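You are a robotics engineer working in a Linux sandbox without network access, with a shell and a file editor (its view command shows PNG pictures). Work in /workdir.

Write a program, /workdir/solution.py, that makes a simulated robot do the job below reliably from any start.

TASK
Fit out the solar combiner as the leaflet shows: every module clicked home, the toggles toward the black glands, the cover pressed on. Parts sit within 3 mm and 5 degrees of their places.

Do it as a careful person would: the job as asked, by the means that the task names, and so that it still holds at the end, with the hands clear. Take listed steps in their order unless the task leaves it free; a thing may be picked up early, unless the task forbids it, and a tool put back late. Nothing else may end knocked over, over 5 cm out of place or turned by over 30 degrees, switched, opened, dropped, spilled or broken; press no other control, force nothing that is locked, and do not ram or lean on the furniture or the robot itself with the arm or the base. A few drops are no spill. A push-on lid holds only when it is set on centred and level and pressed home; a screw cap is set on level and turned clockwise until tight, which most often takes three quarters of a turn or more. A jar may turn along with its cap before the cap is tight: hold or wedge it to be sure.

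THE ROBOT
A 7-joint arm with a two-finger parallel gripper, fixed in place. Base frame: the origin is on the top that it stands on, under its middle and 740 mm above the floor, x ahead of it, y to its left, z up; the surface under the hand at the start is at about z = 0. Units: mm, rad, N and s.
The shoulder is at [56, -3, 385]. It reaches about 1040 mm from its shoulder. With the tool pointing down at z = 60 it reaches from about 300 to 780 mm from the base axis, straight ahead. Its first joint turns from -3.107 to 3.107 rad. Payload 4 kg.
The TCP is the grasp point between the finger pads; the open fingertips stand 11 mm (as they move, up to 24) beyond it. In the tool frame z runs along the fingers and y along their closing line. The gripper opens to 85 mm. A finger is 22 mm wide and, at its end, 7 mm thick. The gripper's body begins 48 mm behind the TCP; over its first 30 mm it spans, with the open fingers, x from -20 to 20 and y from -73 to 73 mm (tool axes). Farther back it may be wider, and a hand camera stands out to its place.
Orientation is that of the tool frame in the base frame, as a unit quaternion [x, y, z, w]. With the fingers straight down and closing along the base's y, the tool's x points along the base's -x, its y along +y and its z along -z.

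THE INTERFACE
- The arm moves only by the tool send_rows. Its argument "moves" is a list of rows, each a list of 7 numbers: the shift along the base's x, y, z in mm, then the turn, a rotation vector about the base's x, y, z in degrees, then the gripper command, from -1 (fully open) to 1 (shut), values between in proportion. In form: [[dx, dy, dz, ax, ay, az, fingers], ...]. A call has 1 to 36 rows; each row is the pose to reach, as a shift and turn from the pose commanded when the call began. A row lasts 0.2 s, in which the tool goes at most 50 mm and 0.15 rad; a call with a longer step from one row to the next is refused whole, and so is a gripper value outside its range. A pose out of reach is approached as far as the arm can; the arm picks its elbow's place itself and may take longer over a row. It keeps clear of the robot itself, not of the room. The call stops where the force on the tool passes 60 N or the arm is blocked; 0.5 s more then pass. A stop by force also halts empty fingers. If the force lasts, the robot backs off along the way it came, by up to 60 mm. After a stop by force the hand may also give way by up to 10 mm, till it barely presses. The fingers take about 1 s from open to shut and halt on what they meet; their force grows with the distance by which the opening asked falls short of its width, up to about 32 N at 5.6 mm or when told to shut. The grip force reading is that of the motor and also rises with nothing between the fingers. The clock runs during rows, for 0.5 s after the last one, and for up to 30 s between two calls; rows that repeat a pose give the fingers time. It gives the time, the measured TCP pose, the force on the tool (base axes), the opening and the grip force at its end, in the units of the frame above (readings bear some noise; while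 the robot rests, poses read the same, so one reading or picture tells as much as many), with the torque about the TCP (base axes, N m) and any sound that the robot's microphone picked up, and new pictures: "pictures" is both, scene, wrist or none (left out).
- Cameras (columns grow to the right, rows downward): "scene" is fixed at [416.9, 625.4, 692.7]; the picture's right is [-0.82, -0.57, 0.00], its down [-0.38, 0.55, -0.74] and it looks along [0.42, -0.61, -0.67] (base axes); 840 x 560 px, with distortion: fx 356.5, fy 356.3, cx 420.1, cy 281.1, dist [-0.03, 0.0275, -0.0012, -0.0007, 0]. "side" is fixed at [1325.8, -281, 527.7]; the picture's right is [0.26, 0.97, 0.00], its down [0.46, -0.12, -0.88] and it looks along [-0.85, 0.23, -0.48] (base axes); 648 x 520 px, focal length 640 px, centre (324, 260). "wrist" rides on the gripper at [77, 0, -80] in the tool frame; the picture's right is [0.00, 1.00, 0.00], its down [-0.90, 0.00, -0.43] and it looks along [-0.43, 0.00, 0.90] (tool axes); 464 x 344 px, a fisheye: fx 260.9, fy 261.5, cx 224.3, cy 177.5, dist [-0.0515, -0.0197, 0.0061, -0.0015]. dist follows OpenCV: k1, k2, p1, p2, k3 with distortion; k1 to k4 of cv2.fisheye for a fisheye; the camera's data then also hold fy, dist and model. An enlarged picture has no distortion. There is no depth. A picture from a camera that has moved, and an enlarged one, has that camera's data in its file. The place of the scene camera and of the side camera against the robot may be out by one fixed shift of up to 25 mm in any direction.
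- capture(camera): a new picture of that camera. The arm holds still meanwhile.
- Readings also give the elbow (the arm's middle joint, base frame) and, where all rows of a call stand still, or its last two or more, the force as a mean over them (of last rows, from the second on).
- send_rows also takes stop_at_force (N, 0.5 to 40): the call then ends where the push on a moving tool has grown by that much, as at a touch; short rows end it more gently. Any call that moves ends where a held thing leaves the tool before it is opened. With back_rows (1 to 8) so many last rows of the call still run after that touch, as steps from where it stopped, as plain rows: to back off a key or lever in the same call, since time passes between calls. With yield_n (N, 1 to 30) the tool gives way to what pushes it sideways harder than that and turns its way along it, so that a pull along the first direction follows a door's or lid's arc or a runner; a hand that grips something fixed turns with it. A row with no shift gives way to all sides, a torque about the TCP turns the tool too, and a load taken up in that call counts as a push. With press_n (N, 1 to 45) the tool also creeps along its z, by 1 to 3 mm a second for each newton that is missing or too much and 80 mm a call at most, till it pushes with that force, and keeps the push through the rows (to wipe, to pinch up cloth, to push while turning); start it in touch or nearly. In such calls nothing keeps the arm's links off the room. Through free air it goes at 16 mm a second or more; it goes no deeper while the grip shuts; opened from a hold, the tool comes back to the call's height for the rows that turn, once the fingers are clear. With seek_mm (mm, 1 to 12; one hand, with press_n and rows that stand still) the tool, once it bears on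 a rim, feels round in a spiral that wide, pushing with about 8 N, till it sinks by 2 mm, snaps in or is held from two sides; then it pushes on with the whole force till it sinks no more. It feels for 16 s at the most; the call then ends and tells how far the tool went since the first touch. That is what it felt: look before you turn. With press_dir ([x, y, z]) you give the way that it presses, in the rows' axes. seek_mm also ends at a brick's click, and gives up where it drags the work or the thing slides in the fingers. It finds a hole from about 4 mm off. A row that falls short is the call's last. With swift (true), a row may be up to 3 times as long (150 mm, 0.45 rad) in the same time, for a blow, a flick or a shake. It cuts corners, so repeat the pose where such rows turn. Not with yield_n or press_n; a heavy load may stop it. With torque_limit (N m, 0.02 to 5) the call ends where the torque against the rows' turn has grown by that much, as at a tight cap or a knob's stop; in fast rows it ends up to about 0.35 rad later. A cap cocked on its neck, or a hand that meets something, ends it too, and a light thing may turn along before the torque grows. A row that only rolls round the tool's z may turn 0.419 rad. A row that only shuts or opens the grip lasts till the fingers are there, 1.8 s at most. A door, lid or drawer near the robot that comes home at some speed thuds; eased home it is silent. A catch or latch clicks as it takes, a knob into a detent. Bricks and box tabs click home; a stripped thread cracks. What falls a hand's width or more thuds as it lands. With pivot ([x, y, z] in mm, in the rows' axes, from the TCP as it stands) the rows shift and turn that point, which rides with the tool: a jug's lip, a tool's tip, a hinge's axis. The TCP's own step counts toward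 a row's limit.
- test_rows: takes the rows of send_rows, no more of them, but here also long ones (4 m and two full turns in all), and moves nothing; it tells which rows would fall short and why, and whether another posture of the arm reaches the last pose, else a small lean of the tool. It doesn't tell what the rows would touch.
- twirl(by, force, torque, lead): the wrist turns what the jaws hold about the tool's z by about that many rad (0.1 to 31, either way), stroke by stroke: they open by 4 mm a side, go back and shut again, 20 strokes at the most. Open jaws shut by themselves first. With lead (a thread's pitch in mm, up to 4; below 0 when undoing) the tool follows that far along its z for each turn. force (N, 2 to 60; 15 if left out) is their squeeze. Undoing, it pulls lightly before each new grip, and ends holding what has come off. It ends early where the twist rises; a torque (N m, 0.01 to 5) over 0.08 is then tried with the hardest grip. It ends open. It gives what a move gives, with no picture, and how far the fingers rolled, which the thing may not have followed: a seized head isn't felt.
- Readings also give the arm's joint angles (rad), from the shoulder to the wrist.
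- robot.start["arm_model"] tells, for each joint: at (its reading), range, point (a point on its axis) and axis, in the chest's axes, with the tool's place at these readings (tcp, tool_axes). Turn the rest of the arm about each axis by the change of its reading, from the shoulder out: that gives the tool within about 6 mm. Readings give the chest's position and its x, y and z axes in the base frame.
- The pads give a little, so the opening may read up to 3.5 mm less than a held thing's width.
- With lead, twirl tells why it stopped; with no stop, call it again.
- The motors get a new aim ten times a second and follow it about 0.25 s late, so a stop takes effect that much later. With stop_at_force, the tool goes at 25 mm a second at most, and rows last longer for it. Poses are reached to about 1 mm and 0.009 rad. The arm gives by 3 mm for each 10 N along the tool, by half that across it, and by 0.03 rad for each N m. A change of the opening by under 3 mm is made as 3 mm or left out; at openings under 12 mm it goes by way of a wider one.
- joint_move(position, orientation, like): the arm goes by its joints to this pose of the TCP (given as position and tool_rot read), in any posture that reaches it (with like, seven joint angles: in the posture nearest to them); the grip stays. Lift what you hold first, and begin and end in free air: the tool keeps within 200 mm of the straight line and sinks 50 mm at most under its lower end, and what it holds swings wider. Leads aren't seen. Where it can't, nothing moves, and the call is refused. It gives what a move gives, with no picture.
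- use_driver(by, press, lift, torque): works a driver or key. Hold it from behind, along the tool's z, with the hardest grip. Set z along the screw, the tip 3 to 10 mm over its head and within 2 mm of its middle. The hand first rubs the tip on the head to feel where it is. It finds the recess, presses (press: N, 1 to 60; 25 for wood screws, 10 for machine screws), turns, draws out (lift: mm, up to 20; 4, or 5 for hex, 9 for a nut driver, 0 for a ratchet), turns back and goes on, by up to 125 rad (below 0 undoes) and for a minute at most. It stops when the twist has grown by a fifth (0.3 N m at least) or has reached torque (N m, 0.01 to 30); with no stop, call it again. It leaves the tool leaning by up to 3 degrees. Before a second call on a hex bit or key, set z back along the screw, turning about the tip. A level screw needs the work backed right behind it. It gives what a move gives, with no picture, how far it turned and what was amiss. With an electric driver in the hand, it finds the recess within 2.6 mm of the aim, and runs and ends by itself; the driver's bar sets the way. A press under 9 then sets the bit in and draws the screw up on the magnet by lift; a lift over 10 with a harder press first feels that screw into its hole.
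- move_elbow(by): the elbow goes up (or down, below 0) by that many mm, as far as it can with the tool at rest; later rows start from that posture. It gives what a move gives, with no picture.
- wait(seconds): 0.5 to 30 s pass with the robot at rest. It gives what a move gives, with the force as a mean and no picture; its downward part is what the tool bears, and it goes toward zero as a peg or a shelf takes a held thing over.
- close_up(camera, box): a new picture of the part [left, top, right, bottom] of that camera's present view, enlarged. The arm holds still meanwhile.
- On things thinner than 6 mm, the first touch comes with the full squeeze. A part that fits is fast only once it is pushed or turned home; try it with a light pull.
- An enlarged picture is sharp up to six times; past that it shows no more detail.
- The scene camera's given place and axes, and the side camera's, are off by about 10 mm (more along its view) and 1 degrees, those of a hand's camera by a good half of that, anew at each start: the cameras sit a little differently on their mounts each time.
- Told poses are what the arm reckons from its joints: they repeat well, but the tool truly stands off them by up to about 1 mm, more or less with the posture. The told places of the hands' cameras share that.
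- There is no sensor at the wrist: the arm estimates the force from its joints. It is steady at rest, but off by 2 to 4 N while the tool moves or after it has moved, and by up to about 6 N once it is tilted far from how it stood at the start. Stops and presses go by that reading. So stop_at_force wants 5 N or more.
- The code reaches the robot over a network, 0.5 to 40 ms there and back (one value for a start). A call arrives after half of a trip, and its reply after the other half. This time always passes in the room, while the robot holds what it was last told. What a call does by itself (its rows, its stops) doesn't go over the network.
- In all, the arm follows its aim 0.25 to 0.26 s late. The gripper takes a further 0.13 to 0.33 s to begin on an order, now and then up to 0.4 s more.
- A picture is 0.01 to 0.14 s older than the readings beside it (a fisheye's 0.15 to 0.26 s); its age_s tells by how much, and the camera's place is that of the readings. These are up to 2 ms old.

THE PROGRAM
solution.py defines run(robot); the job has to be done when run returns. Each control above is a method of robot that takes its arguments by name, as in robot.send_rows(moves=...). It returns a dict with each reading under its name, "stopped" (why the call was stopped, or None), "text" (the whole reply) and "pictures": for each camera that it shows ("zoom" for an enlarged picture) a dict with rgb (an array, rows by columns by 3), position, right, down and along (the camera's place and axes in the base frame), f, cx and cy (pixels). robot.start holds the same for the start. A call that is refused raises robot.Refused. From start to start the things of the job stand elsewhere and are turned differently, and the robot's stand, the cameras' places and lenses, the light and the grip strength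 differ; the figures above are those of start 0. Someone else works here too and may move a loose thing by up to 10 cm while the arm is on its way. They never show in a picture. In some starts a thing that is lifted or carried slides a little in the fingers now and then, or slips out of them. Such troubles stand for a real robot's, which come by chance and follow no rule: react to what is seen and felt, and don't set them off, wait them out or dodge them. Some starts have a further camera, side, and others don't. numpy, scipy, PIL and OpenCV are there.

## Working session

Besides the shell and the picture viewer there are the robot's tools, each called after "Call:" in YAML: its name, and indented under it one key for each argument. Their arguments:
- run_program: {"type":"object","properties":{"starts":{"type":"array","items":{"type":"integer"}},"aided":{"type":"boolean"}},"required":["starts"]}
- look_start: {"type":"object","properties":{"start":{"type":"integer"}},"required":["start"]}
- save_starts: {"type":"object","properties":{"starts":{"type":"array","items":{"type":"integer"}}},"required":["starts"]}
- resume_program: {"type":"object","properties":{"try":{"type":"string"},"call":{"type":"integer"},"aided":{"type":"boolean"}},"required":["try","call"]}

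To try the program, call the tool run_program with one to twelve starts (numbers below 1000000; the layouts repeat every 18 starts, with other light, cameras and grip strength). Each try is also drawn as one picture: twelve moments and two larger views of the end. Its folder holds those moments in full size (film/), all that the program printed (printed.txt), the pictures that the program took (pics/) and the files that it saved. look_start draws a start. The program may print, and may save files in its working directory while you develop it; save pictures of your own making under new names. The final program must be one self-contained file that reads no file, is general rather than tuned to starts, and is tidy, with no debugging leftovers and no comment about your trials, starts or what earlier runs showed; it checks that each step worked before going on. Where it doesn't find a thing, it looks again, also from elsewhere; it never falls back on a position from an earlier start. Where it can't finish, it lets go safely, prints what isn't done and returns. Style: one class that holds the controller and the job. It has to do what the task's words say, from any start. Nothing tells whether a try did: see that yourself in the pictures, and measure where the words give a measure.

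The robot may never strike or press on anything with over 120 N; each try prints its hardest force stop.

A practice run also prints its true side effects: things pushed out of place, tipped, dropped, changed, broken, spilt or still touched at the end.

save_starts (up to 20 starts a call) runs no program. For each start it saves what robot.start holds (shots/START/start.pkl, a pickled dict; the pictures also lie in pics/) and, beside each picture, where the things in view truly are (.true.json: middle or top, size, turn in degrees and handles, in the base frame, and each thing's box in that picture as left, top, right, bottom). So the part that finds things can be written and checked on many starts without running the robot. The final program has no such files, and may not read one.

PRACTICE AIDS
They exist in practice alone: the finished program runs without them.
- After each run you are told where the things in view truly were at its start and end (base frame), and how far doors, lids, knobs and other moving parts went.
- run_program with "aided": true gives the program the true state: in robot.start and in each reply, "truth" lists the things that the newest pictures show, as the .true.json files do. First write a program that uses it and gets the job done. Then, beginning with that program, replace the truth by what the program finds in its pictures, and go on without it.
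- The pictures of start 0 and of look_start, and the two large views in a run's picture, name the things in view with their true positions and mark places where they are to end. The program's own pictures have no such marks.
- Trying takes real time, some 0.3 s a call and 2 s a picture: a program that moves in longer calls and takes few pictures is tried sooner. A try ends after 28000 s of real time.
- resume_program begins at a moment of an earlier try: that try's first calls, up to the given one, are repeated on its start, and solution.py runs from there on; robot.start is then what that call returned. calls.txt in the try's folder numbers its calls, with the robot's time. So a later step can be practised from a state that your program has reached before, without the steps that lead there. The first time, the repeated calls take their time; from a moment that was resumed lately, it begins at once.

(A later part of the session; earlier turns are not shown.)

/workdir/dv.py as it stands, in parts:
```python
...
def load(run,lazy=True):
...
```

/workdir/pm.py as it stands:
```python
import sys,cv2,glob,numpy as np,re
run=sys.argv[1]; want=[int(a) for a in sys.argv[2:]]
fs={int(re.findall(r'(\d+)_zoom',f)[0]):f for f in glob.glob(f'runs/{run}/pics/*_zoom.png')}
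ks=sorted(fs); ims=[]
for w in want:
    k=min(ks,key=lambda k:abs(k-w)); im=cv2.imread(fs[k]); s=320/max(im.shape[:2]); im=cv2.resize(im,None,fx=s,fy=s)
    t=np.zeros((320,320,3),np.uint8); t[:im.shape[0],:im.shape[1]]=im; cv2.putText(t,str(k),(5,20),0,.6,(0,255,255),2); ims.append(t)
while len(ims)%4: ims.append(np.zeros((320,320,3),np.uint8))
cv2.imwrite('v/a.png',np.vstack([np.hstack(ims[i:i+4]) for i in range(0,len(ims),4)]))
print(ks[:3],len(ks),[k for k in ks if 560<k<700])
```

```bash
cd /workdir; sed -n 1,5p runs/070_start707/calls.txt; python3 - <<'E'
import glob,re,json,numpy as np
fs=sorted(glob.glob('/workdir/runs/070_start707/pics/*_zoom.json'),key=lambda f:int(re.findall(r'(\d+)_zoom',f)[0]))
for f in fs:
    n=int(re.findall(r'(\d+)_zoom',f)[0]); j=json.load(open(f))
    if 540<n<860: print(n,np.round(j['position']).astype(int).tolist(),end='; ')
E
```

```text
1 1.1 s send_rows
2 1.2 s close_up
3 3.8 s joint_move
4 4.8 s wait
5 4.8 s close_up
541 [384, -109, 242]; 546 [542, -322, 196]; 550 [542, -322, 152]; 555 [542, -322, 175]; 561 [543, -321, 226]; 564 [542, -321, 161]; 571 [543, -322, 181]; 576 [385, -109, 223]; 579 [385, -108, 141]; 593 [387, -111, 168]; 597 [244, 55, 269]; 601 [458, 202, 199]; 604 [407, -88, 198]; 608 [216, 245, 198]; 617 [324, 82, 244]; 620 [356, 89, 166]; 631 [386, 94, 212]; 634 [385, 93, 147]; 642 [385, 94, 212]; 649 [634, -498, 164]; 653 [634, -498, 120]; 658 [635, -499, 145]; 664 [449, -308, 198]; 673 [589, -419, 244]; 676 [572, -392, 166]; 683 [589, -419, 199]; 689 [468, -430, 98]; 693 [468, -430, 56]; 698 [437, -430, 65]; 706 [668, -430, 235]; 709 [669, -430, 170]; 716 [668, -430, 190]; 721 [498, -221, 255]; 724 [498, -221, 190]; 738 [498, -223, 201]; 743 [480, 168, 199]; 747 [287, -164, 198]; 751 [440, 51, 212]; 754 [441,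 51, 147]; 761 [440, 52, 212]; 767 [670, -430, 168]; 771 [670, -430, 124]; 776 [671, -429, 144]; 784 [584, -431, 244]; 787 [551, -431, 166]; 794 [583, -431, 199]; 802 [469, -430, 98]; 806 [469, -429, 57]; 811 [439, -430, 68]; 819 [668, -430, 234]; 822 [669, -431, 170]; 829 [669, -430, 190]; 834 [485, -209, 254]; 837 [485, -209, 190]; 851 [486, -211, 200]; 855 [555, 13, 275]; 
```

View /workdir/runs/070_start707/film.png

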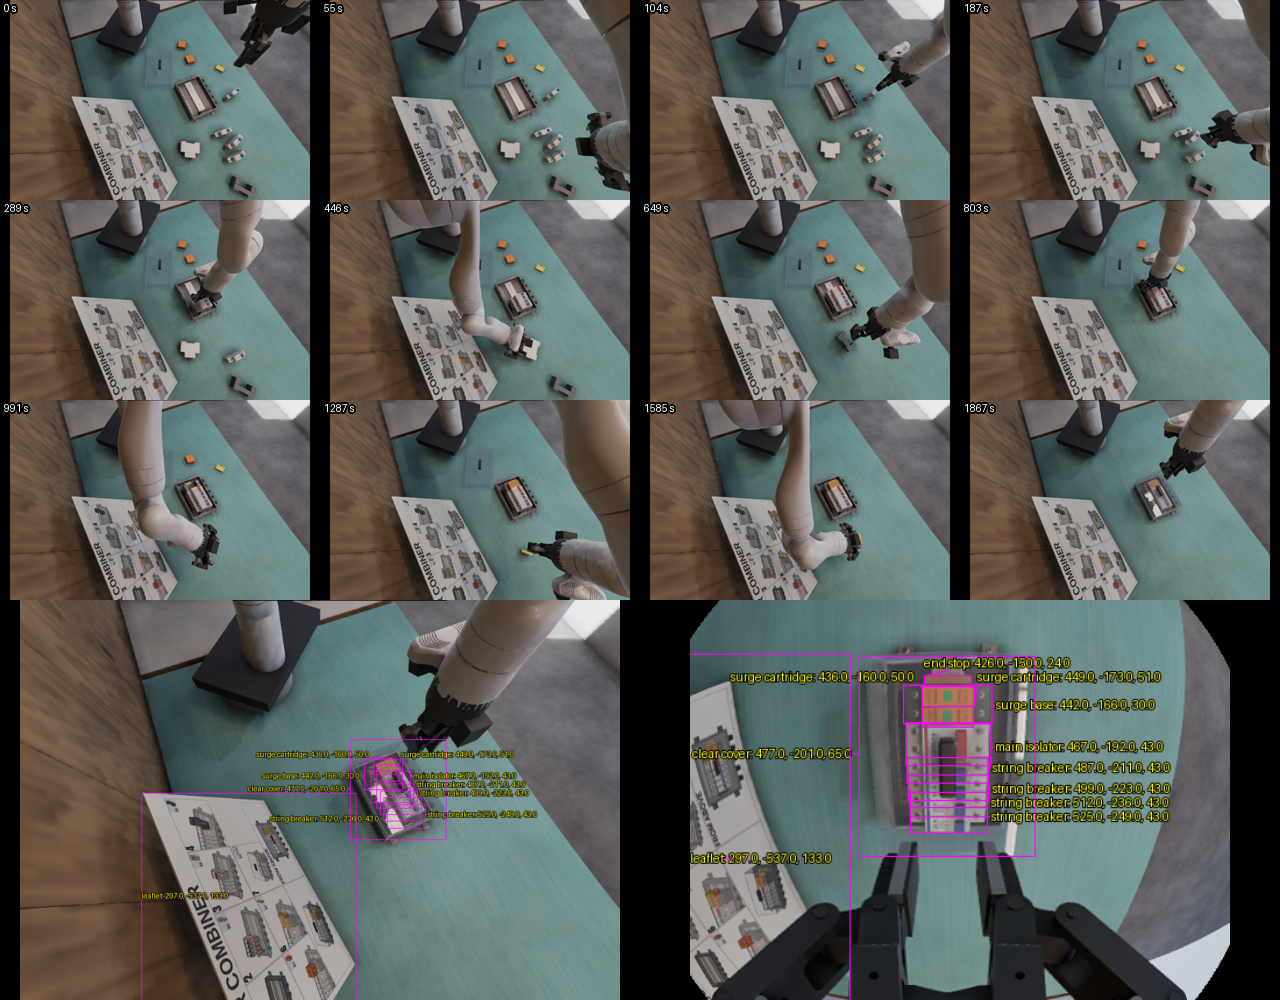

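```bash
cd /workdir; awk '$2>545 && $2<720 {printf "%s:%s:%s ",$1,$2,substr($4,1,4)}' runs/070_start707/calls.txt; echo; python3 - <<'E'
import glob,re,json,numpy as np
fs=sorted(glob.glob('/workdir/runs/070_start707/pics/*_zoom.json'),key=lambda f:int(re.findall(r'(\d+)_zoom',f)[0]))
for f in fs:
    n=int(re.findall(r'(\d+)_zoom',f)[0]); j=json.load(open(f))
    if 380<n<530: print(n,np.round(j['position']).astype(int).tolist(),end='; ')
E
```

```text
367:547.1:join 368:548.3:send 369:549.3:wait 370:549.3:clos 371:553.6:send 372:554.6:wait 373:554.6:clos 374:557.6:send 375:560.3:send 376:561.8:send 377:564.0:join 378:565.0:wait 379:565.1:clos 380:568.4:join 381:569.4:wait 382:569.4:clos 383:573.3:join 384:574.0:send 385:575.0:wait 386:575.1:clos 387:579.0:send 388:580.1:wait 389:580.1:clos 390:581.1:send 391:583.4:send 392:585.4:send 393:588.1:send 394:589.5:send 395:590.5:wait 396:590.5:clos 397:592.9:join 398:595.2:join 399:596.3:wait 400:596.3:clos 401:598.0:send 402:599.3:send 403:601.9:send 404:602.8:send 405:603.9:wait 406:603.9:clos 407:606.7:join 408:607.7:wait 409:607.8:clos 410:609.8:send 411:611.7:send 412:612.7:wait 413:612.8:clos 414:615.1:send 415:616.4:send 416:619.1:send 417:621.9:send 418:622.9:wait 419:622.9:clos 420:625.7:join 421:626.8:wait 422:626.8:clos 423:630.0:send 424:631.9:send 425:633.0:wait 426:633.0:clos 427:635.6:send 428:637.3:send 429:639.9:send 430:640.9:wait 431:640.9:clos 432:645.1:send 433:649.0:join 434:653.0:join 435:654.2:join 436:655.3:send 437:656.3:wait 438:656.3:clos 439:661.3:send 440:662.3:wait 441:662.3:clos 442:663.3:send 443:665.6:send 444:666.9:send 445:669.6:send 446:672.8:send 447:673.8:wait 448:673.8:clos 449:677.0:join 450:680.0:join 451:683.0:join 452:686.0:join 453:687.0:wait 454:687.0:clos 455:690.2:send 456:692.1:send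 457:693.1:wait 458:693.2:clos 459:695.8:send 460:697.3:send 461:699.9:send 462:700.9:wait 463:700.9:clos 464:705.2:send 465:706.1:join 466:709.0:join 467:709.8:send 468:710.8:wait 469:710.8:clos 470:717.0:send 471:718.0:wait 472:718.0:clos 473:719.0:send 
383 [701, -346, 212]; 389 [519, -243, 256]; 392 [518, -243, 177]; 406 [520, -245, 204]; 410 [718, -463, 278]; 415 [790, -508, 246]; 419 [758, -505, 168]; 425 [685, -507, 336]; 428 [711, -447, 278]; 432 [828, -465, 245]; 435 [807, -456, 175]; 443 [828, -465, 200]; 447 [648, -435, 202]; 453 [651, -436, 247]; 456 [605, -477, 201]; 460 [607, -479, 161]; 467 [608, -479, 245]; 470 [630, -417, 256]; 474 [630, -417, 167]; 479 [610, -405, 181]; 487 [585, -382, 240]; 490 [602, -354, 162]; 497 [585, -382, 240]; 504 [639, -290, 138]; 508 [639, -290, 50]; 513 [654, -262, 57]; 519 [620, -321, 225]; 522 [622, -321, 161]; 
```

```bash
cd /workdir; python3 pm.py 070_start707 432 435 443 447 453 456 460 467 470 474 479 487 >/dev/null
```

```text
(no output)
```

View /workdir/v/a.png

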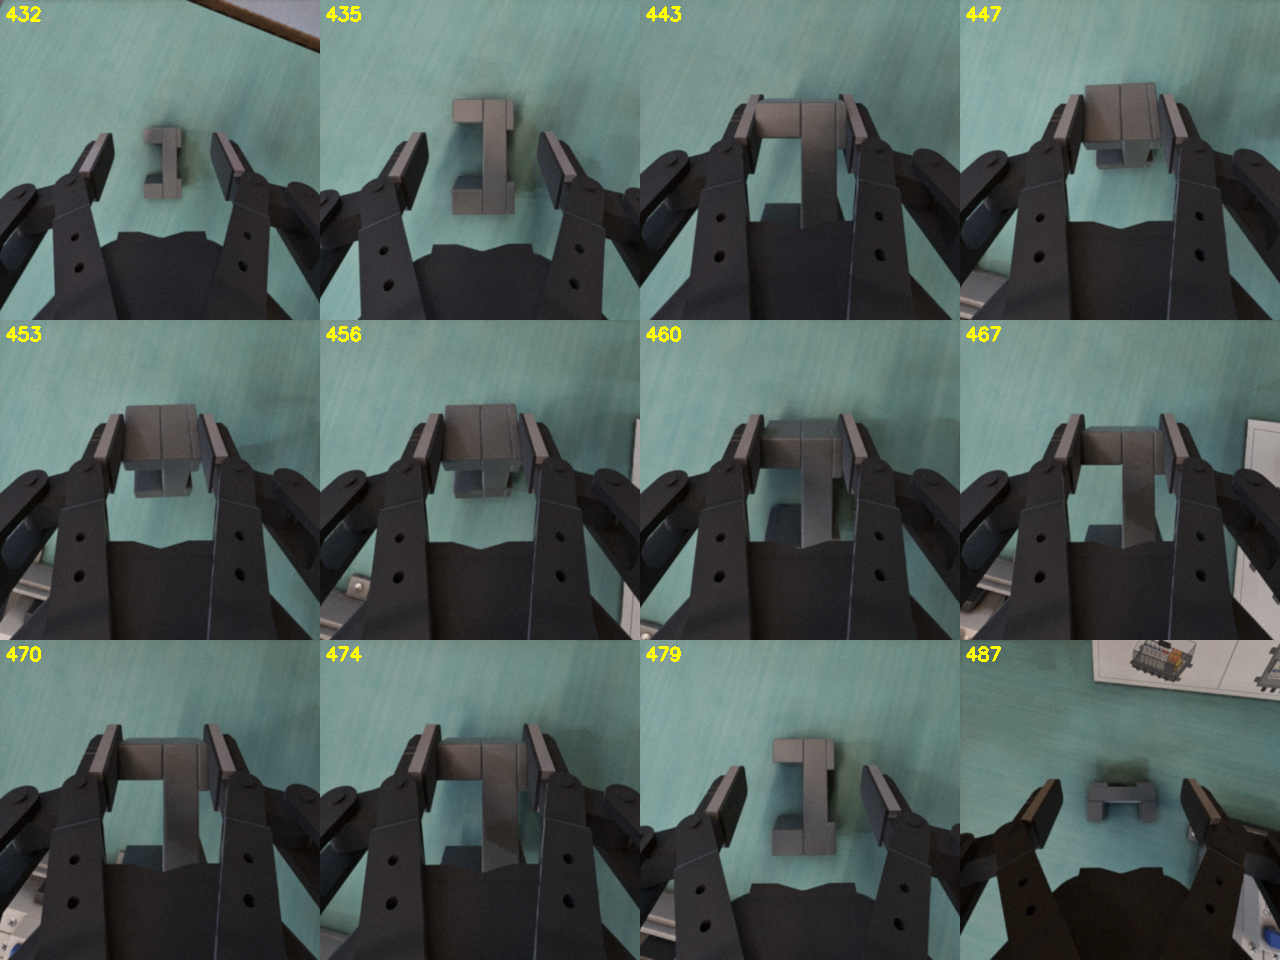

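Call:
run_program:
  starts: [712,713,714,715,716,717,718,719,720,721,722,723]

```text
start 712: the program ran to its end; ended at 1145 s after 727 calls; force stops 0; side effects: none; picture: runs/071_start712/film.png
truly, at the start (base frame, mm): string breaker middle [477.0, 34.0, 36.0], turned 77.0 degrees; string breaker middle [355.0, 57.0, 36.0], turned 46.0 degrees; string breaker middle [438.0, -51.0, 36.0], turned 15.0 degrees; string breaker middle [207.0, -20.0, 36.0], turned 70.0 degrees; main isolator middle [311.0, 251.0, 18.0], turned 11.0 degrees; surge base middle [154.0, 184.0, 18.0], turned 53.0 degrees; surge cartridge middle [603.0, 158.0, 9.0], turned 175.0 degrees; surge cartridge middle [403.0, 325.0, 9.0], turned -114.0 degrees; end stop middle [676.0, 266.0, 5.0], turned -32.0 degrees; clear cover middle [617.0, 446.0, 39.0], turned 48.0 degrees
truly, at the end (base frame, mm): string breaker middle [436.0, 160.0, 43.0], turned 45.0 degrees; string breaker middle [448.0, 173.0, 43.0], turned 45.0 degrees; string breaker middle [423.0, 147.0, 43.0], turned 45.0 degrees; string breaker middle [461.0, 185.0, 43.0], turned 45.0 degrees; main isolator middle [480.0, 204.0, 43.0], turned 45.0 degrees; surge base middle [506.0, 230.0, 30.0], turned 45.0 degrees; surge cartridge middle [499.0, 223.0, 51.0], turned 45.0 degrees; surge cartridge middle [512.0, 237.0, 51.0], turned -135.0 degrees; end stop middle [522.0, 246.0, 24.0], turned 45.0 degrees; clear cover middle [470.0, 194.0, 65.0], turned 45.0 degrees; leaflet middle [267.0, 474.0, 133.0], turned 45.0 degrees
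Trouble: the end stop is not where it was.
All parts have clicked home and the cover is on.

start 713: the program ran to its end; ended at 1329 s after 851 calls; force stops 0; side effects: none; picture: runs/071_start713/film.png
truly, at the start (base frame, mm): string breaker middle [640.0, 45.0, 36.0], turned 158.0 degrees; string breaker middle [697.0, 11.0, 36.0], turned 174.0 degrees; string breaker middle [774.0, -119.0, 36.0], turned 179.0 degrees; string breaker middle [835.0, -23.0, 36.0], turned -168.0 degrees; main isolator middle [693.0, -233.0, 18.0], turned -18.0 degrees; surge base middle [671.0, -122.0, 18.0], turned 123.0 degrees; surge cartridge middle [187.0, -202.0, 9.0], turned 127.0 degrees; surge cartridge middle [255.0, 22.0, 9.0], turned -81.0 degrees; end stop middle [273.0, -96.0, 5.0], turned 22.0 degrees; clear cover middle [341.0, -220.0, 39.0], turned 5.0 degrees
truly, at the end (base frame, mm): string breaker middle [547.0, -55.0, 43.0], turned 180.0 degrees; string breaker middle [529.0, -55.0, 43.0], turned -180.0 degrees; string breaker middle [511.0, -55.0, 43.0], turned -180.0 degrees; string breaker middle [493.0, -55.0, 43.0], turned 180.0 degrees; main isolator middle [466.0, -55.0, 43.0], turned -180.0 degrees; surge base middle [430.0, -55.0, 30.0], turned -180.0 degrees; surge cartridge middle [422.0, -55.0, 50.0], turned -180.0 degrees; surge cartridge middle [439.0, -55.0, 51.0], turned 180.0 degrees; end stop middle [407.0, -55.0, 24.0], turned -180.0 degrees; clear cover middle [480.0, -55.0, 65.0], turned 0.0 degrees; leaflet middle [491.0, -411.0, 133.0], turned -179.0 degrees
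All parts have clicked home and the cover is on.

start 714: the program ran to its end; ended at 1526 s after 934 calls; force stops 0; side effects: none; picture: runs/071_start714/film.png
truly, at the start (base frame, mm): string breaker middle [624.0, 368.0, 36.0], turned -178.0 degrees; string breaker middle [700.0, 293.0, 36.0], turned -164.0 degrees; string breaker middle [679.0, 466.0, 36.0], turned -179.0 degrees; string breaker middle [803.0, 455.0, 36.0], turned -163.0 degrees; main isolator middle [548.0, 216.0, 18.0], turned 78.0 degrees; surge base middle [796.0, 306.0, 18.0], turned -19.0 degrees; surge cartridge middle [495.0, 495.0, 9.0], turned 99.0 degrees; surge cartridge middle [605.0, 456.0, 9.0], turned 98.0 degrees; end stop middle [359.0, 202.0, 5.0], turned -174.0 degrees; clear cover middle [187.0, 347.0, 39.0], turned -157.0 degrees; leaflet middle [463.0, -5.0, 133.0], turned 172.0 degrees
truly, at the end (base frame, mm): string breaker middle [547.0, 345.0, 43.0], turned -180.0 degrees; string breaker middle [529.0, 345.0, 43.0], turned 180.0 degrees; string breaker middle [511.0, 345.0, 43.0], turned -180.0 degrees; string breaker middle [493.0, 345.0, 43.0], turned 180.0 degrees; main isolator middle [466.0, 345.0, 43.0], turned 180.0 degrees; surge base middle [430.0, 345.0, 30.0], turned 0.0 degrees; surge cartridge middle [439.0, 345.0, 51.0], turned 0.0 degrees; surge cartridge middle [421.0, 345.0, 50.0], turned 180.0 degrees; end stop middle [407.0, 345.0, 24.0], turned 180.0 degrees; clear cover middle [480.0, 345.0, 65.0], turned -180.0 degrees; leaflet middle [463.0, -5.0, 133.0], turned 172.0 degrees
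Trouble: the cartridge has moved in the fingers.
Trouble: the arm did not get there (the held thing left the tool; the commanded pose is now the measured one).
Trouble: the arm did not get there (the held thing left the tool; the commanded pose is now the measured one).
Trouble: the hand did not get through (stopped in row 3: the held thing left the tool; the commanded pose is now the measured one).
All parts have clicked home and the cover is on.

start 715: the program ran to its end; ended at 1147 s after 719 calls; force stops 0; side effects: none; picture: runs/071_start715/film.png
truly, at the start (base frame, mm): string breaker middle [635.0, 31.0, 36.0], turned 118.0 degrees; string breaker middle [735.0, -17.0, 36.0], turned 153.0 degrees; string breaker middle [672.0, -118.0, 36.0], turned 155.0 degrees; string breaker middle [712.0, -283.0, 36.0], turned 126.0 degrees; main isolator middle [542.0, -269.0, 18.0], turned 6.0 degrees; surge base middle [811.0, -142.0, 18.0], turned 125.0 degrees; surge cartridge middle [374.0, 136.0, 9.0], turned -36.0 degrees; surge cartridge middle [431.0, 258.0, 9.0], turned -93.0 degrees; end stop middle [342.0, 206.0, 5.0], turned 59.0 degrees; clear cover middle [391.0, -140.0, 39.0], turned -42.0 degrees
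truly, at the end (base frame, mm): string breaker middle [547.0, -59.0, 43.0], turned 135.0 degrees; string breaker middle [560.0, -72.0, 43.0], turned 135.0 degrees; string breaker middle [535.0, -47.0, 43.0], turned 135.0 degrees; string breaker middle [522.0, -34.0, 43.0], turned 135.0 degrees; main isolator middle [503.0, -15.0, 43.0], turned 135.0 degrees; surge base middle [477.0, 11.0, 30.0], turned 135.0 degrees; surge cartridge middle [484.0, 4.0, 51.0], turned 135.0 degrees; surge cartridge middle [471.0, 17.0, 51.0], turned 135.0 degrees; end stop middle [461.0, 27.0, 24.0], turned 135.0 degrees; clear cover middle [513.0, -25.0, 65.0], turned -45.0 degrees; leaflet middle [301.0, -321.0, 133.0], turned 134.0 degrees
Trouble: the surge base did not get down to the table.
Trouble: the end stop has moved in the fingers.
All parts have clicked home and the cover is on.

start 716: the program ran to its end; ended at 1580 s after 987 calls; force stops 0; side effects: none; picture: runs/071_start716/film.png
truly, at the start (base frame, mm): string breaker middle [601.0, 485.0, 36.0], turned 176.0 degrees; string breaker middle [631.0, 269.0, 36.0], turned 146.0 degrees; string breaker middle [737.0, 390.0, 36.0], turned -169.0 degrees; string breaker middle [806.0, 416.0, 36.0], turned 143.0 degrees; main isolator middle [429.0, 525.0, 18.0], turned 56.0 degrees; surge base middle [774.0, 224.0, 18.0], turned -53.0 degrees; surge cartridge middle [358.0, 167.0, 9.0], turned 42.0 degrees; surge cartridge middle [244.0, 553.0, 9.0], turned 147.0 degrees; end stop middle [536.0, 538.0, 5.0], turned 59.0 degrees; clear cover middle [196.0, 343.0, 39.0], turned 3.0 degrees; leaflet middle [489.0, -25.0, 133.0], turned -179.0 degrees
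truly, at the end (base frame, mm): string breaker middle [547.0, 345.0, 43.0], turned 180.0 degrees; string breaker middle [529.0, 345.0, 43.0], turned 180.0 degrees; string breaker middle [493.0, 345.0, 43.0], turned 180.0 degrees; string breaker middle [511.0, 345.0, 43.0], turned 180.0 degrees; main isolator middle [466.0, 345.0, 43.0], turned -180.0 degrees; surge base middle [430.0, 345.0, 30.0], turned 0.0 degrees; surge cartridge middle [421.0, 345.0, 51.0], turned 180.0 degrees; surge cartridge middle [439.0, 345.0, 51.0], turned 180.0 degrees; end stop middle [407.0, 345.0, 24.0], turned 0.0 degrees; clear cover middle [480.0, 345.0, 65.0], turned 0.0 degrees; leaflet middle [489.0, -25.0, 133.0], turned -179.0 degrees
Trouble: the hand did not get through (stopped in row 2: the held thing left the tool; the commanded pose is now the measured one).
Trouble: the breaker has moved in the fingers.
Trouble: the hand did not get through (stopped in row 3: the held thing left the tool; the commanded pose is now the measured one).
Trouble: the arm did not get there (the held thing left the tool; the commanded pose is now the measured one).
Trouble: the arm did not get there (the held thing left the tool; the commanded pose is now the measured one).
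Trouble: the surge base is not where it was.
Trouble: the arm did not get there (the held thing left the tool; the commanded pose is now the measured one).
All parts have clicked home and the cover is on.

start 717: the program ran to its end; ended at 1247 s after 789 calls; force stops 0; side effects: none; picture: runs/071_start717/film.png
truly, at the start (base frame, mm): string breaker middle [461.0, 430.0, 36.0], turned -172.0 degrees; string breaker middle [543.0, 379.0, 36.0], turned -166.0 degrees; string breaker middle [506.0, 505.0, 36.0], turned -127.0 degrees; string breaker middle [590.0, 416.0, 36.0], turned -140.0 degrees; main isolator middle [618.0, 604.0, 18.0], turned -119.0 degrees; surge base middle [713.0, 320.0, 18.0], turned 76.0 degrees; surge cartridge middle [545.0, 117.0, 9.0], turned 170.0 degrees; surge cartridge middle [255.0, 264.0, 9.0], turned -54.0 degrees; end stop middle [313.0, 162.0, 5.0], turned 160.0 degrees; clear cover middle [322.0, -25.0, 39.0], turned -140.0 degrees; leaflet middle [727.0, 89.0, 133.0], turned -135.0 degrees
truly, at the end (base frame, mm): string breaker middle [458.0, 239.0, 43.0], turned -135.0 degrees; string breaker middle [484.0, 265.0, 43.0], turned -135.0 degrees; string breaker middle [496.0, 277.0, 43.0], turned -135.0 degrees; string breaker middle [471.0, 252.0, 43.0], turned -135.0 degrees; main isolator middle [439.0, 220.0, 43.0], turned -135.0 degrees; surge base middle [414.0, 195.0, 30.0], turned -135.0 degrees; surge cartridge middle [407.0, 189.0, 51.0], turned -135.0 degrees; surge cartridge middle [420.0, 201.0, 51.0], turned -135.0 degrees; end stop middle [397.0, 178.0, 24.0], turned -135.0 degrees; clear cover middle [449.0, 230.0, 65.0], turned -135.0 degrees; leaflet middle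 [727.0, 89.0, 133.0], turned -135.0 degrees
Trouble: the breaker has moved in the fingers.
Trouble: the hand did not get through (stopped in row 2: the held thing left the tool; the commanded pose is now the measured one).
Trouble: the cartridge is not where it was.
Trouble: the end stop has moved in the fingers.
All parts have clicked home and the cover is on.

start 718: the program ran to its end; ended at 1160 s after 743 calls; force stops 0; side effects: none; picture: runs/071_start718/film.png
truly, at the start (base frame, mm): string breaker middle [468.0, -82.0, 36.0], turned 11.0 degrees; string breaker middle [389.0, -16.0, 36.0], turned 33.0 degrees; string breaker middle [398.0, -145.0, 36.0], turned 79.0 degrees; string breaker middle [248.0, -123.0, 36.0], turned 60.0 degrees; main isolator middle [631.0, -27.0, 18.0], turned 155.0 degrees; surge base middle [233.0, 70.0, 18.0], turned -121.0 degrees; surge cartridge middle [422.0, 288.0, 9.0], turned -81.0 degrees; surge cartridge middle [763.0, 200.0, 9.0], turned -10.0 degrees; end stop middle [725.0, 73.0, 5.0], turned -8.0 degrees; clear cover middle [635.0, 356.0, 39.0], turned 50.0 degrees
truly, at the end (base frame, mm): string breaker middle [448.0, 102.0, 43.0], turned 45.0 degrees; string breaker middle [423.0, 76.0, 43.0], turned 45.0 degrees; string breaker middle [436.0, 89.0, 43.0], turned 45.0 degrees; string breaker middle [461.0, 115.0, 43.0], turned 45.0 degrees; main isolator middle [480.0, 134.0, 43.0], turned 45.0 degrees; surge base middle [506.0, 159.0, 30.0], turned 45.0 degrees; surge cartridge middle [511.0, 165.0, 51.0], turned 45.0 degrees; surge cartridge middle [499.0, 153.0, 51.0], turned -135.0 degrees; end stop middle [522.0, 175.0, 24.0], turned 45.0 degrees; clear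 cover middle [470.0, 124.0, 65.0], turned 45.0 degrees; leaflet middle [234.0, 379.0, 133.0], turned 57.0 degrees
All parts have clicked home and the cover is on.

start 719: the program ran to its end; ended at 1287 s after 806 calls; force stops 0; side effects: none; picture: runs/071_start719/film.png
truly, at the start (base frame, mm): string breaker middle [617.0, 314.0, 36.0], turned -139.0 degrees; string breaker middle [684.0, 334.0, 36.0], turned 177.0 degrees; string breaker middle [726.0, 323.0, 36.0], turned -180.0 degrees; string breaker middle [800.0, 197.0, 36.0], turned -146.0 degrees; main isolator middle [686.0, 138.0, 18.0], turned 32.0 degrees; surge base middle [460.0, 114.0, 18.0], turned -121.0 degrees; surge cartridge middle [548.0, 398.0, 9.0], turned 70.0 degrees; surge cartridge middle [321.0, 439.0, 9.0], turned 121.0 degrees; end stop middle [101.0, 269.0, 5.0], turned 8.0 degrees; clear cover middle [287.0, 138.0, 39.0], turned 98.0 degrees; leaflet middle [440.0, -93.0, 133.0], turned 177.0 degrees
truly, at the end (base frame, mm): string breaker middle [547.0, 245.0, 43.0], turned 180.0 degrees; string breaker middle [529.0, 245.0, 43.0], turned 180.0 degrees; string breaker middle [511.0, 245.0, 43.0], turned -180.0 degrees; string breaker middle [493.0, 245.0, 43.0], turned -180.0 degrees; main isolator middle [466.0, 245.0, 43.0], turned -180.0 degrees; surge base middle [430.0, 245.0, 30.0], turned -180.0 degrees; surge cartridge middle [439.0, 245.0, 51.0], turned 0.0 degrees; surge cartridge middle [421.0, 245.0, 51.0], turned 0.0 degrees; end stop middle [407.0, 245.0, 24.0], turned 0.0 degrees; clear cover middle [480.0, 245.0, 65.0], turned 180.0 degrees; leaflet middle [440.0, -93.0, 133.0], turned 177.0 degrees
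All parts have clicked home and the cover is on.

start 720: the program ran to its end; ended at 1980 s after 1305 calls; force stops 0; side effects: none; picture: runs/071_start720/film.png
truly, at the start (base frame, mm): string breaker middle [694.0, -57.0, 36.0], turned 139.0 degrees; string breaker middle [767.0, -79.0, 36.0], turned 155.0 degrees; string breaker middle [683.0, -270.0, 36.0], turned 119.0 degrees; string breaker middle [841.0, -169.0, 36.0], turned 112.0 degrees; main isolator middle [723.0, -346.0, 18.0], turned -42.0 degrees; surge base middle [574.0, -226.0, 18.0], turned 77.0 degrees; surge cartridge middle [443.0, -109.0, 9.0], turned -140.0 degrees; surge cartridge middle [357.0, 91.0, 9.0], turned -54.0 degrees; end stop middle [297.0, 149.0, 5.0], turned -161.0 degrees; clear cover middle [496.0, 224.0, 39.0], turned -110.0 degrees
truly, at the end (base frame, mm): string breaker middle [560.0, -72.0, 43.0], turned 135.0 degrees; string breaker middle [547.0, -59.0, 43.0], turned 135.0 degrees; string breaker middle [535.0, -47.0, 43.0], turned 135.0 degrees; string breaker middle [522.0, -34.0, 43.0], turned 135.0 degrees; main isolator middle [503.0, -15.0, 43.0], turned 135.0 degrees; surge base middle [477.0, 11.0, 30.0], turned 135.0 degrees; surge cartridge middle [471.0, 17.0, 51.0], turned 135.0 degrees; surge cartridge middle [484.0, 4.0, 51.0], turned 135.0 degrees; end stop middle [461.0, 27.0, 24.0], turned -45.0 degrees; clear cover middle [513.0, -25.0, 65.0], turned 135.0 degrees; leaflet middle [315.0, -278.0, 133.0], turned 127.0 degrees
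Trouble: the arm did not get there (the held thing left the tool; the commanded pose is now the measured one).
Trouble: the hand did not get through (stopped in row 3: the held thing left the tool; the commanded pose is now the measured one).
Trouble: the cartridge has moved in the fingers.
Trouble: the cartridge has moved in the fingers.
Trouble: the cartridge has moved in the fingers.
Trouble: the end stop is not where it was.
Trouble: the cover has moved in the fingers.
Trouble: the cover has moved in the fingers.
Trouble: the cover has moved in the fingers.
Trouble: the cover has moved in the fingers.
Trouble: the cover has moved in the fingers.
Trouble: the cover has moved in the fingers.
Trouble: the hand did not get through (stopped in row 1: the force on the tool changed by as much as was asked; the commanded pose now lies on the row's line, as far along as the tool got).
Trouble: the cover has moved in the fingers.
Trouble: the arm did not get there (the held thing left the tool; the commanded pose is now the measured one).
All parts have clicked home and the cover is on.

start 721: the program ran to its end; ended at 1371 s after 867 calls; force stops 0; side effects: none; picture: runs/071_start721/film.png
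truly, at the start (base frame, mm): string breaker middle [649.0, 80.0, 36.0], turned -176.0 degrees; string breaker middle [672.0, 177.0, 36.0], turned 149.0 degrees; string breaker middle [660.0, 278.0, 36.0], turned 163.0 degrees; string breaker middle [731.0, 63.0, 36.0], turned -148.0 degrees; main isolator middle [388.0, 280.0, 18.0], turned 104.0 degrees; surge base middle [520.0, 10.0, 18.0], turned 65.0 degrees; surge cartridge middle [135.0, 269.0, 9.0], turned -139.0 degrees; surge cartridge middle [511.0, 288.0, 9.0], turned -160.0 degrees; end stop middle [432.0, 26.0, 5.0], turned 41.0 degrees; clear cover middle [270.0, 29.0, 39.0], turned -159.0 degrees; leaflet middle [552.0, -189.0, 133.0], turned 179.0 degrees
truly, at the end (base frame, mm): string breaker middle [529.0, 145.0, 43.0], turned -180.0 degrees; string breaker middle [493.0, 145.0, 43.0], turned 180.0 degrees; string breaker middle [511.0, 145.0, 43.0], turned 180.0 degrees; string breaker middle [547.0, 145.0, 43.0], turned -180.0 degrees; main isolator middle [466.0, 145.0, 43.0], turned 180.0 degrees; surge base middle [430.0, 145.0, 30.0], turned 180.0 degrees; surge cartridge middle [421.0, 145.0, 50.0], turned -180.0 degrees; surge cartridge middle [439.0, 145.0, 51.0], turned -180.0 degrees; end stop middle [407.0, 145.0, 24.0], turned 180.0 degrees; clear cover middle [480.0, 145.0, 65.0], turned 0.0 degrees; leaflet middle [552.0, -189.0, 133.0], turned 179.0 degrees
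Trouble: the cover has moved in the fingers.
Trouble: the cover has moved in the fingers.
Trouble: the fingers did not close on the cover as they should.
All parts have clicked home and the cover is on.

start 722: the program ran to its end; ended at 1212 s after 761 calls; force stops 0; side effects: none; picture: runs/071_start722/film.png
truly, at the start (base frame, mm): string breaker middle [578.0, 314.0, 36.0], turned -134.0 degrees; string breaker middle [658.0, 317.0, 36.0], turned -129.0 degrees; string breaker middle [708.0, 381.0, 36.0], turned -162.0 degrees; string breaker middle [573.0, 416.0, 36.0], turned -127.0 degrees; main isolator middle [555.0, 131.0, 18.0], turned 100.0 degrees; surge base middle [564.0, 517.0, 18.0], turned -130.0 degrees; surge cartridge middle [400.0, 477.0, 9.0], turned 106.0 degrees; surge cartridge middle [303.0, 268.0, 9.0], turned 161.0 degrees; end stop middle [394.0, 361.0, 5.0], turned -48.0 degrees; clear cover middle [321.0, -30.0, 39.0], turned -150.0 degrees
truly, at the end (base frame, mm): string breaker middle [471.0, 252.0, 43.0], turned -135.0 degrees; string breaker middle [496.0, 277.0, 43.0], turned -135.0 degrees; string breaker middle [458.0, 239.0, 43.0], turned -135.0 degrees; string breaker middle [484.0, 265.0, 43.0], turned -135.0 degrees; main isolator middle [439.0, 220.0, 43.0], turned -135.0 degrees; surge base middle [414.0, 195.0, 30.0], turned -135.0 degrees; surge cartridge middle [407.0, 188.0, 50.0], turned -135.0 degrees; surge cartridge middle [420.0, 201.0, 51.0], turned -135.0 degrees; end stop middle [397.0, 178.0, 24.0], turned -135.0 degrees; clear cover middle [449.0, 230.0, 65.0], turned -135.0 degrees; leaflet middle [626.0, -89.0, 133.0], turned -142.0 degrees
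All parts have clicked home and the cover is on.

start 723: the program ran to its end; ended at 1122 s after 728 calls; force stops 0; side effects: none; picture: runs/071_start723/film.png
truly, at the start (base frame, mm): string breaker middle [369.0, 50.0, 36.0], turned 49.0 degrees; string breaker middle [464.0, -43.0, 36.0], turned 27.0 degrees; string breaker middle [390.0, -99.0, 36.0], turned 31.0 degrees; string breaker middle [371.0, -150.0, 36.0], turned 54.0 degrees; main isolator middle [589.0, -23.0, 18.0], turned 149.0 degrees; surge base middle [260.0, 100.0, 18.0], turned 122.0 degrees; surge cartridge middle [325.0, 186.0, 9.0], turned -21.0 degrees; surge cartridge middle [774.0, 130.0, 9.0], turned -173.0 degrees; end stop middle [676.0, 264.0, 5.0], turned 147.0 degrees; clear cover middle [619.0, 386.0, 39.0], turned 56.0 degrees; leaflet middle [286.0, 381.0, 133.0], turned 46.0 degrees
truly, at the end (base frame, mm): string breaker middle [461.0, 115.0, 43.0], turned 45.0 degrees; string breaker middle [436.0, 89.0, 43.0], turned 45.0 degrees; string breaker middle [423.0, 76.0, 43.0], turned 45.0 degrees; string breaker middle [448.0, 102.0, 43.0], turned 45.0 degrees; main isolator middle [480.0, 134.0, 43.0], turned 45.0 degrees; surge base middle [506.0, 159.0, 30.0], turned -135.0 degrees; surge cartridge middle [499.0, 152.0, 51.0], turned 45.0 degrees; surge cartridge middle [511.0, 165.0, 51.0], turned 45.0 degrees; end stop middle [522.0, 175.0, 24.0], turned -135.0 degrees; clear cover middle [470.0, 124.0, 65.0], turned 45.0 degrees; leaflet middle [286.0, 381.0, 133.0], turned 46.0 degrees
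All parts have clicked home and the cover is on.
```

```bash
cd /workdir; python3 - <<'E'
import glob,re,json,numpy as np
for run,lo in (('071_start720',930),('071_start721',760)):
    fs=sorted(glob.glob(f'/workdir/runs/{run}/pics/*_zoom.json'),key=lambda f:int(re.findall(r'(\d+)_zoom',f)[0]))
    for f in fs:
        n=int(re.findall(r'(\d+)_zoom',f)[0]); j=json.load(open(f))
        if lo<n: print(n,*np.round(j['position']).astype(int).tolist(),end='; ')
    print()
E
```

```text
931 492 112 284; 935 524 296 278; 938 522 297 213; 945 523 296 278; 949 568 -80 294; 952 568 -80 214; 957 568 -80 284; 961 593 285 239; 965 592 286 199; 970 592 286 219; 975 492 112 284; 981 437 286 278; 984 439 286 213; 991 437 286 233; 995 459 29 293; 1000 459 29 293; 1004 439 284 240; 1008 439 284 195; 1013 438 285 218; 1018 492 112 284; 1023 439 286 278; 1026 442 286 213; 1034 438 286 233; 1038 458 30 298; 1043 458 30 298; 1047 438 285 238; 1051 438 285 193; 1056 438 286 214; 1061 491 112 284; 1066 438 287 278; 1069 437 286 213; 1076 437 286 233; 1080 458 31 298; 1085 458 31 298; 1089 437 286 238; 1094 438 286 193; 1099 438 286 214; 1104 492 112 284; 1109 438 286 278; 1112 436 286 213; 1119 438 287 233; 1123 459 30 298; 1128 459 30 298; 1132 438 287 239; 1136 438 286 198; 1141 437 286 219; 1146 492 112 284; 1152 438 287 278; 1155 437 287 213; 1162 437 287 233; 1166 458 30 299; 1171 458 30 300; 1175 438 285 239; 1179 438 285 194; 1184 439 286 215; 1189 492 112 284; 1194 438 286 278; 1197 439 286 212; 1204 438 286 233; 1208 458 30 294; 1212 458 30 213; 1231 514 -24 349; 1235 641 83 304; 1238 543 139 304; 1241 386 82 304; 1244 347 -25 305; 1250 386 -132 305; 1253 484 -189 304; 1256 641 -132 305; 1259 680 -25 305; 1264 458 30 302; 1268 459 31 236; 1275 458 29 287; 1279 437 286 232; 1283 438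 286 194; 1288 437 286 213; 1293 491 111 284; 1298 437 285 278; 1301 438 285 213; 1308 437 286 233; 1312 458 30 293; 1315 458 29 214; 1320 458 30 297; 1327 518 273 350; 1330 529 279 308; 1335 492 112 284; 1340 454 286 278; 1343 454 287 212; 1350 454 285 232; 1354 459 30 294; 1357 458 30 213; 1371 457 29 236; 
767 766 88 278; 771 557 146 294; 774 557 146 213; 779 556 146 293; 783 766 88 293; 787 766 87 202; 792 766 87 223; 797 371 235 284; 801 766 87 279; 804 767 86 213; 811 766 86 278; 815 557 144 294; 820 557 144 294; 824 767 87 294; 828 767 87 205; 833 767 87 225; 837 371 236 284; 842 766 90 278; 845 766 89 213; 854 699 52 366; 857 791 37 308; 861 851 69 286; 864 847 67 220; 871 851 69 240; 875 699 176 286; 879 699 176 196; 884 699 173 219; 889 371 236 284; 893 700 186 278; 896 699 186 214; 903 700 186 279; 907 403 145 294; 910 403 145 214; 924 401 144 238; 
```

```bash
cd /workdir; python3 pm.py 071_start720 938 945 949 952 991 995 1034 1038 1204 1208 1212 1231 1275 1312 1315 1354 >/dev/null; cp v/a.png v/b.png; python3 pm.py 071_start721 767 771 774 779 811 815 842 845 854 871 903 907 >/dev/null
```

```text
(no output)
```

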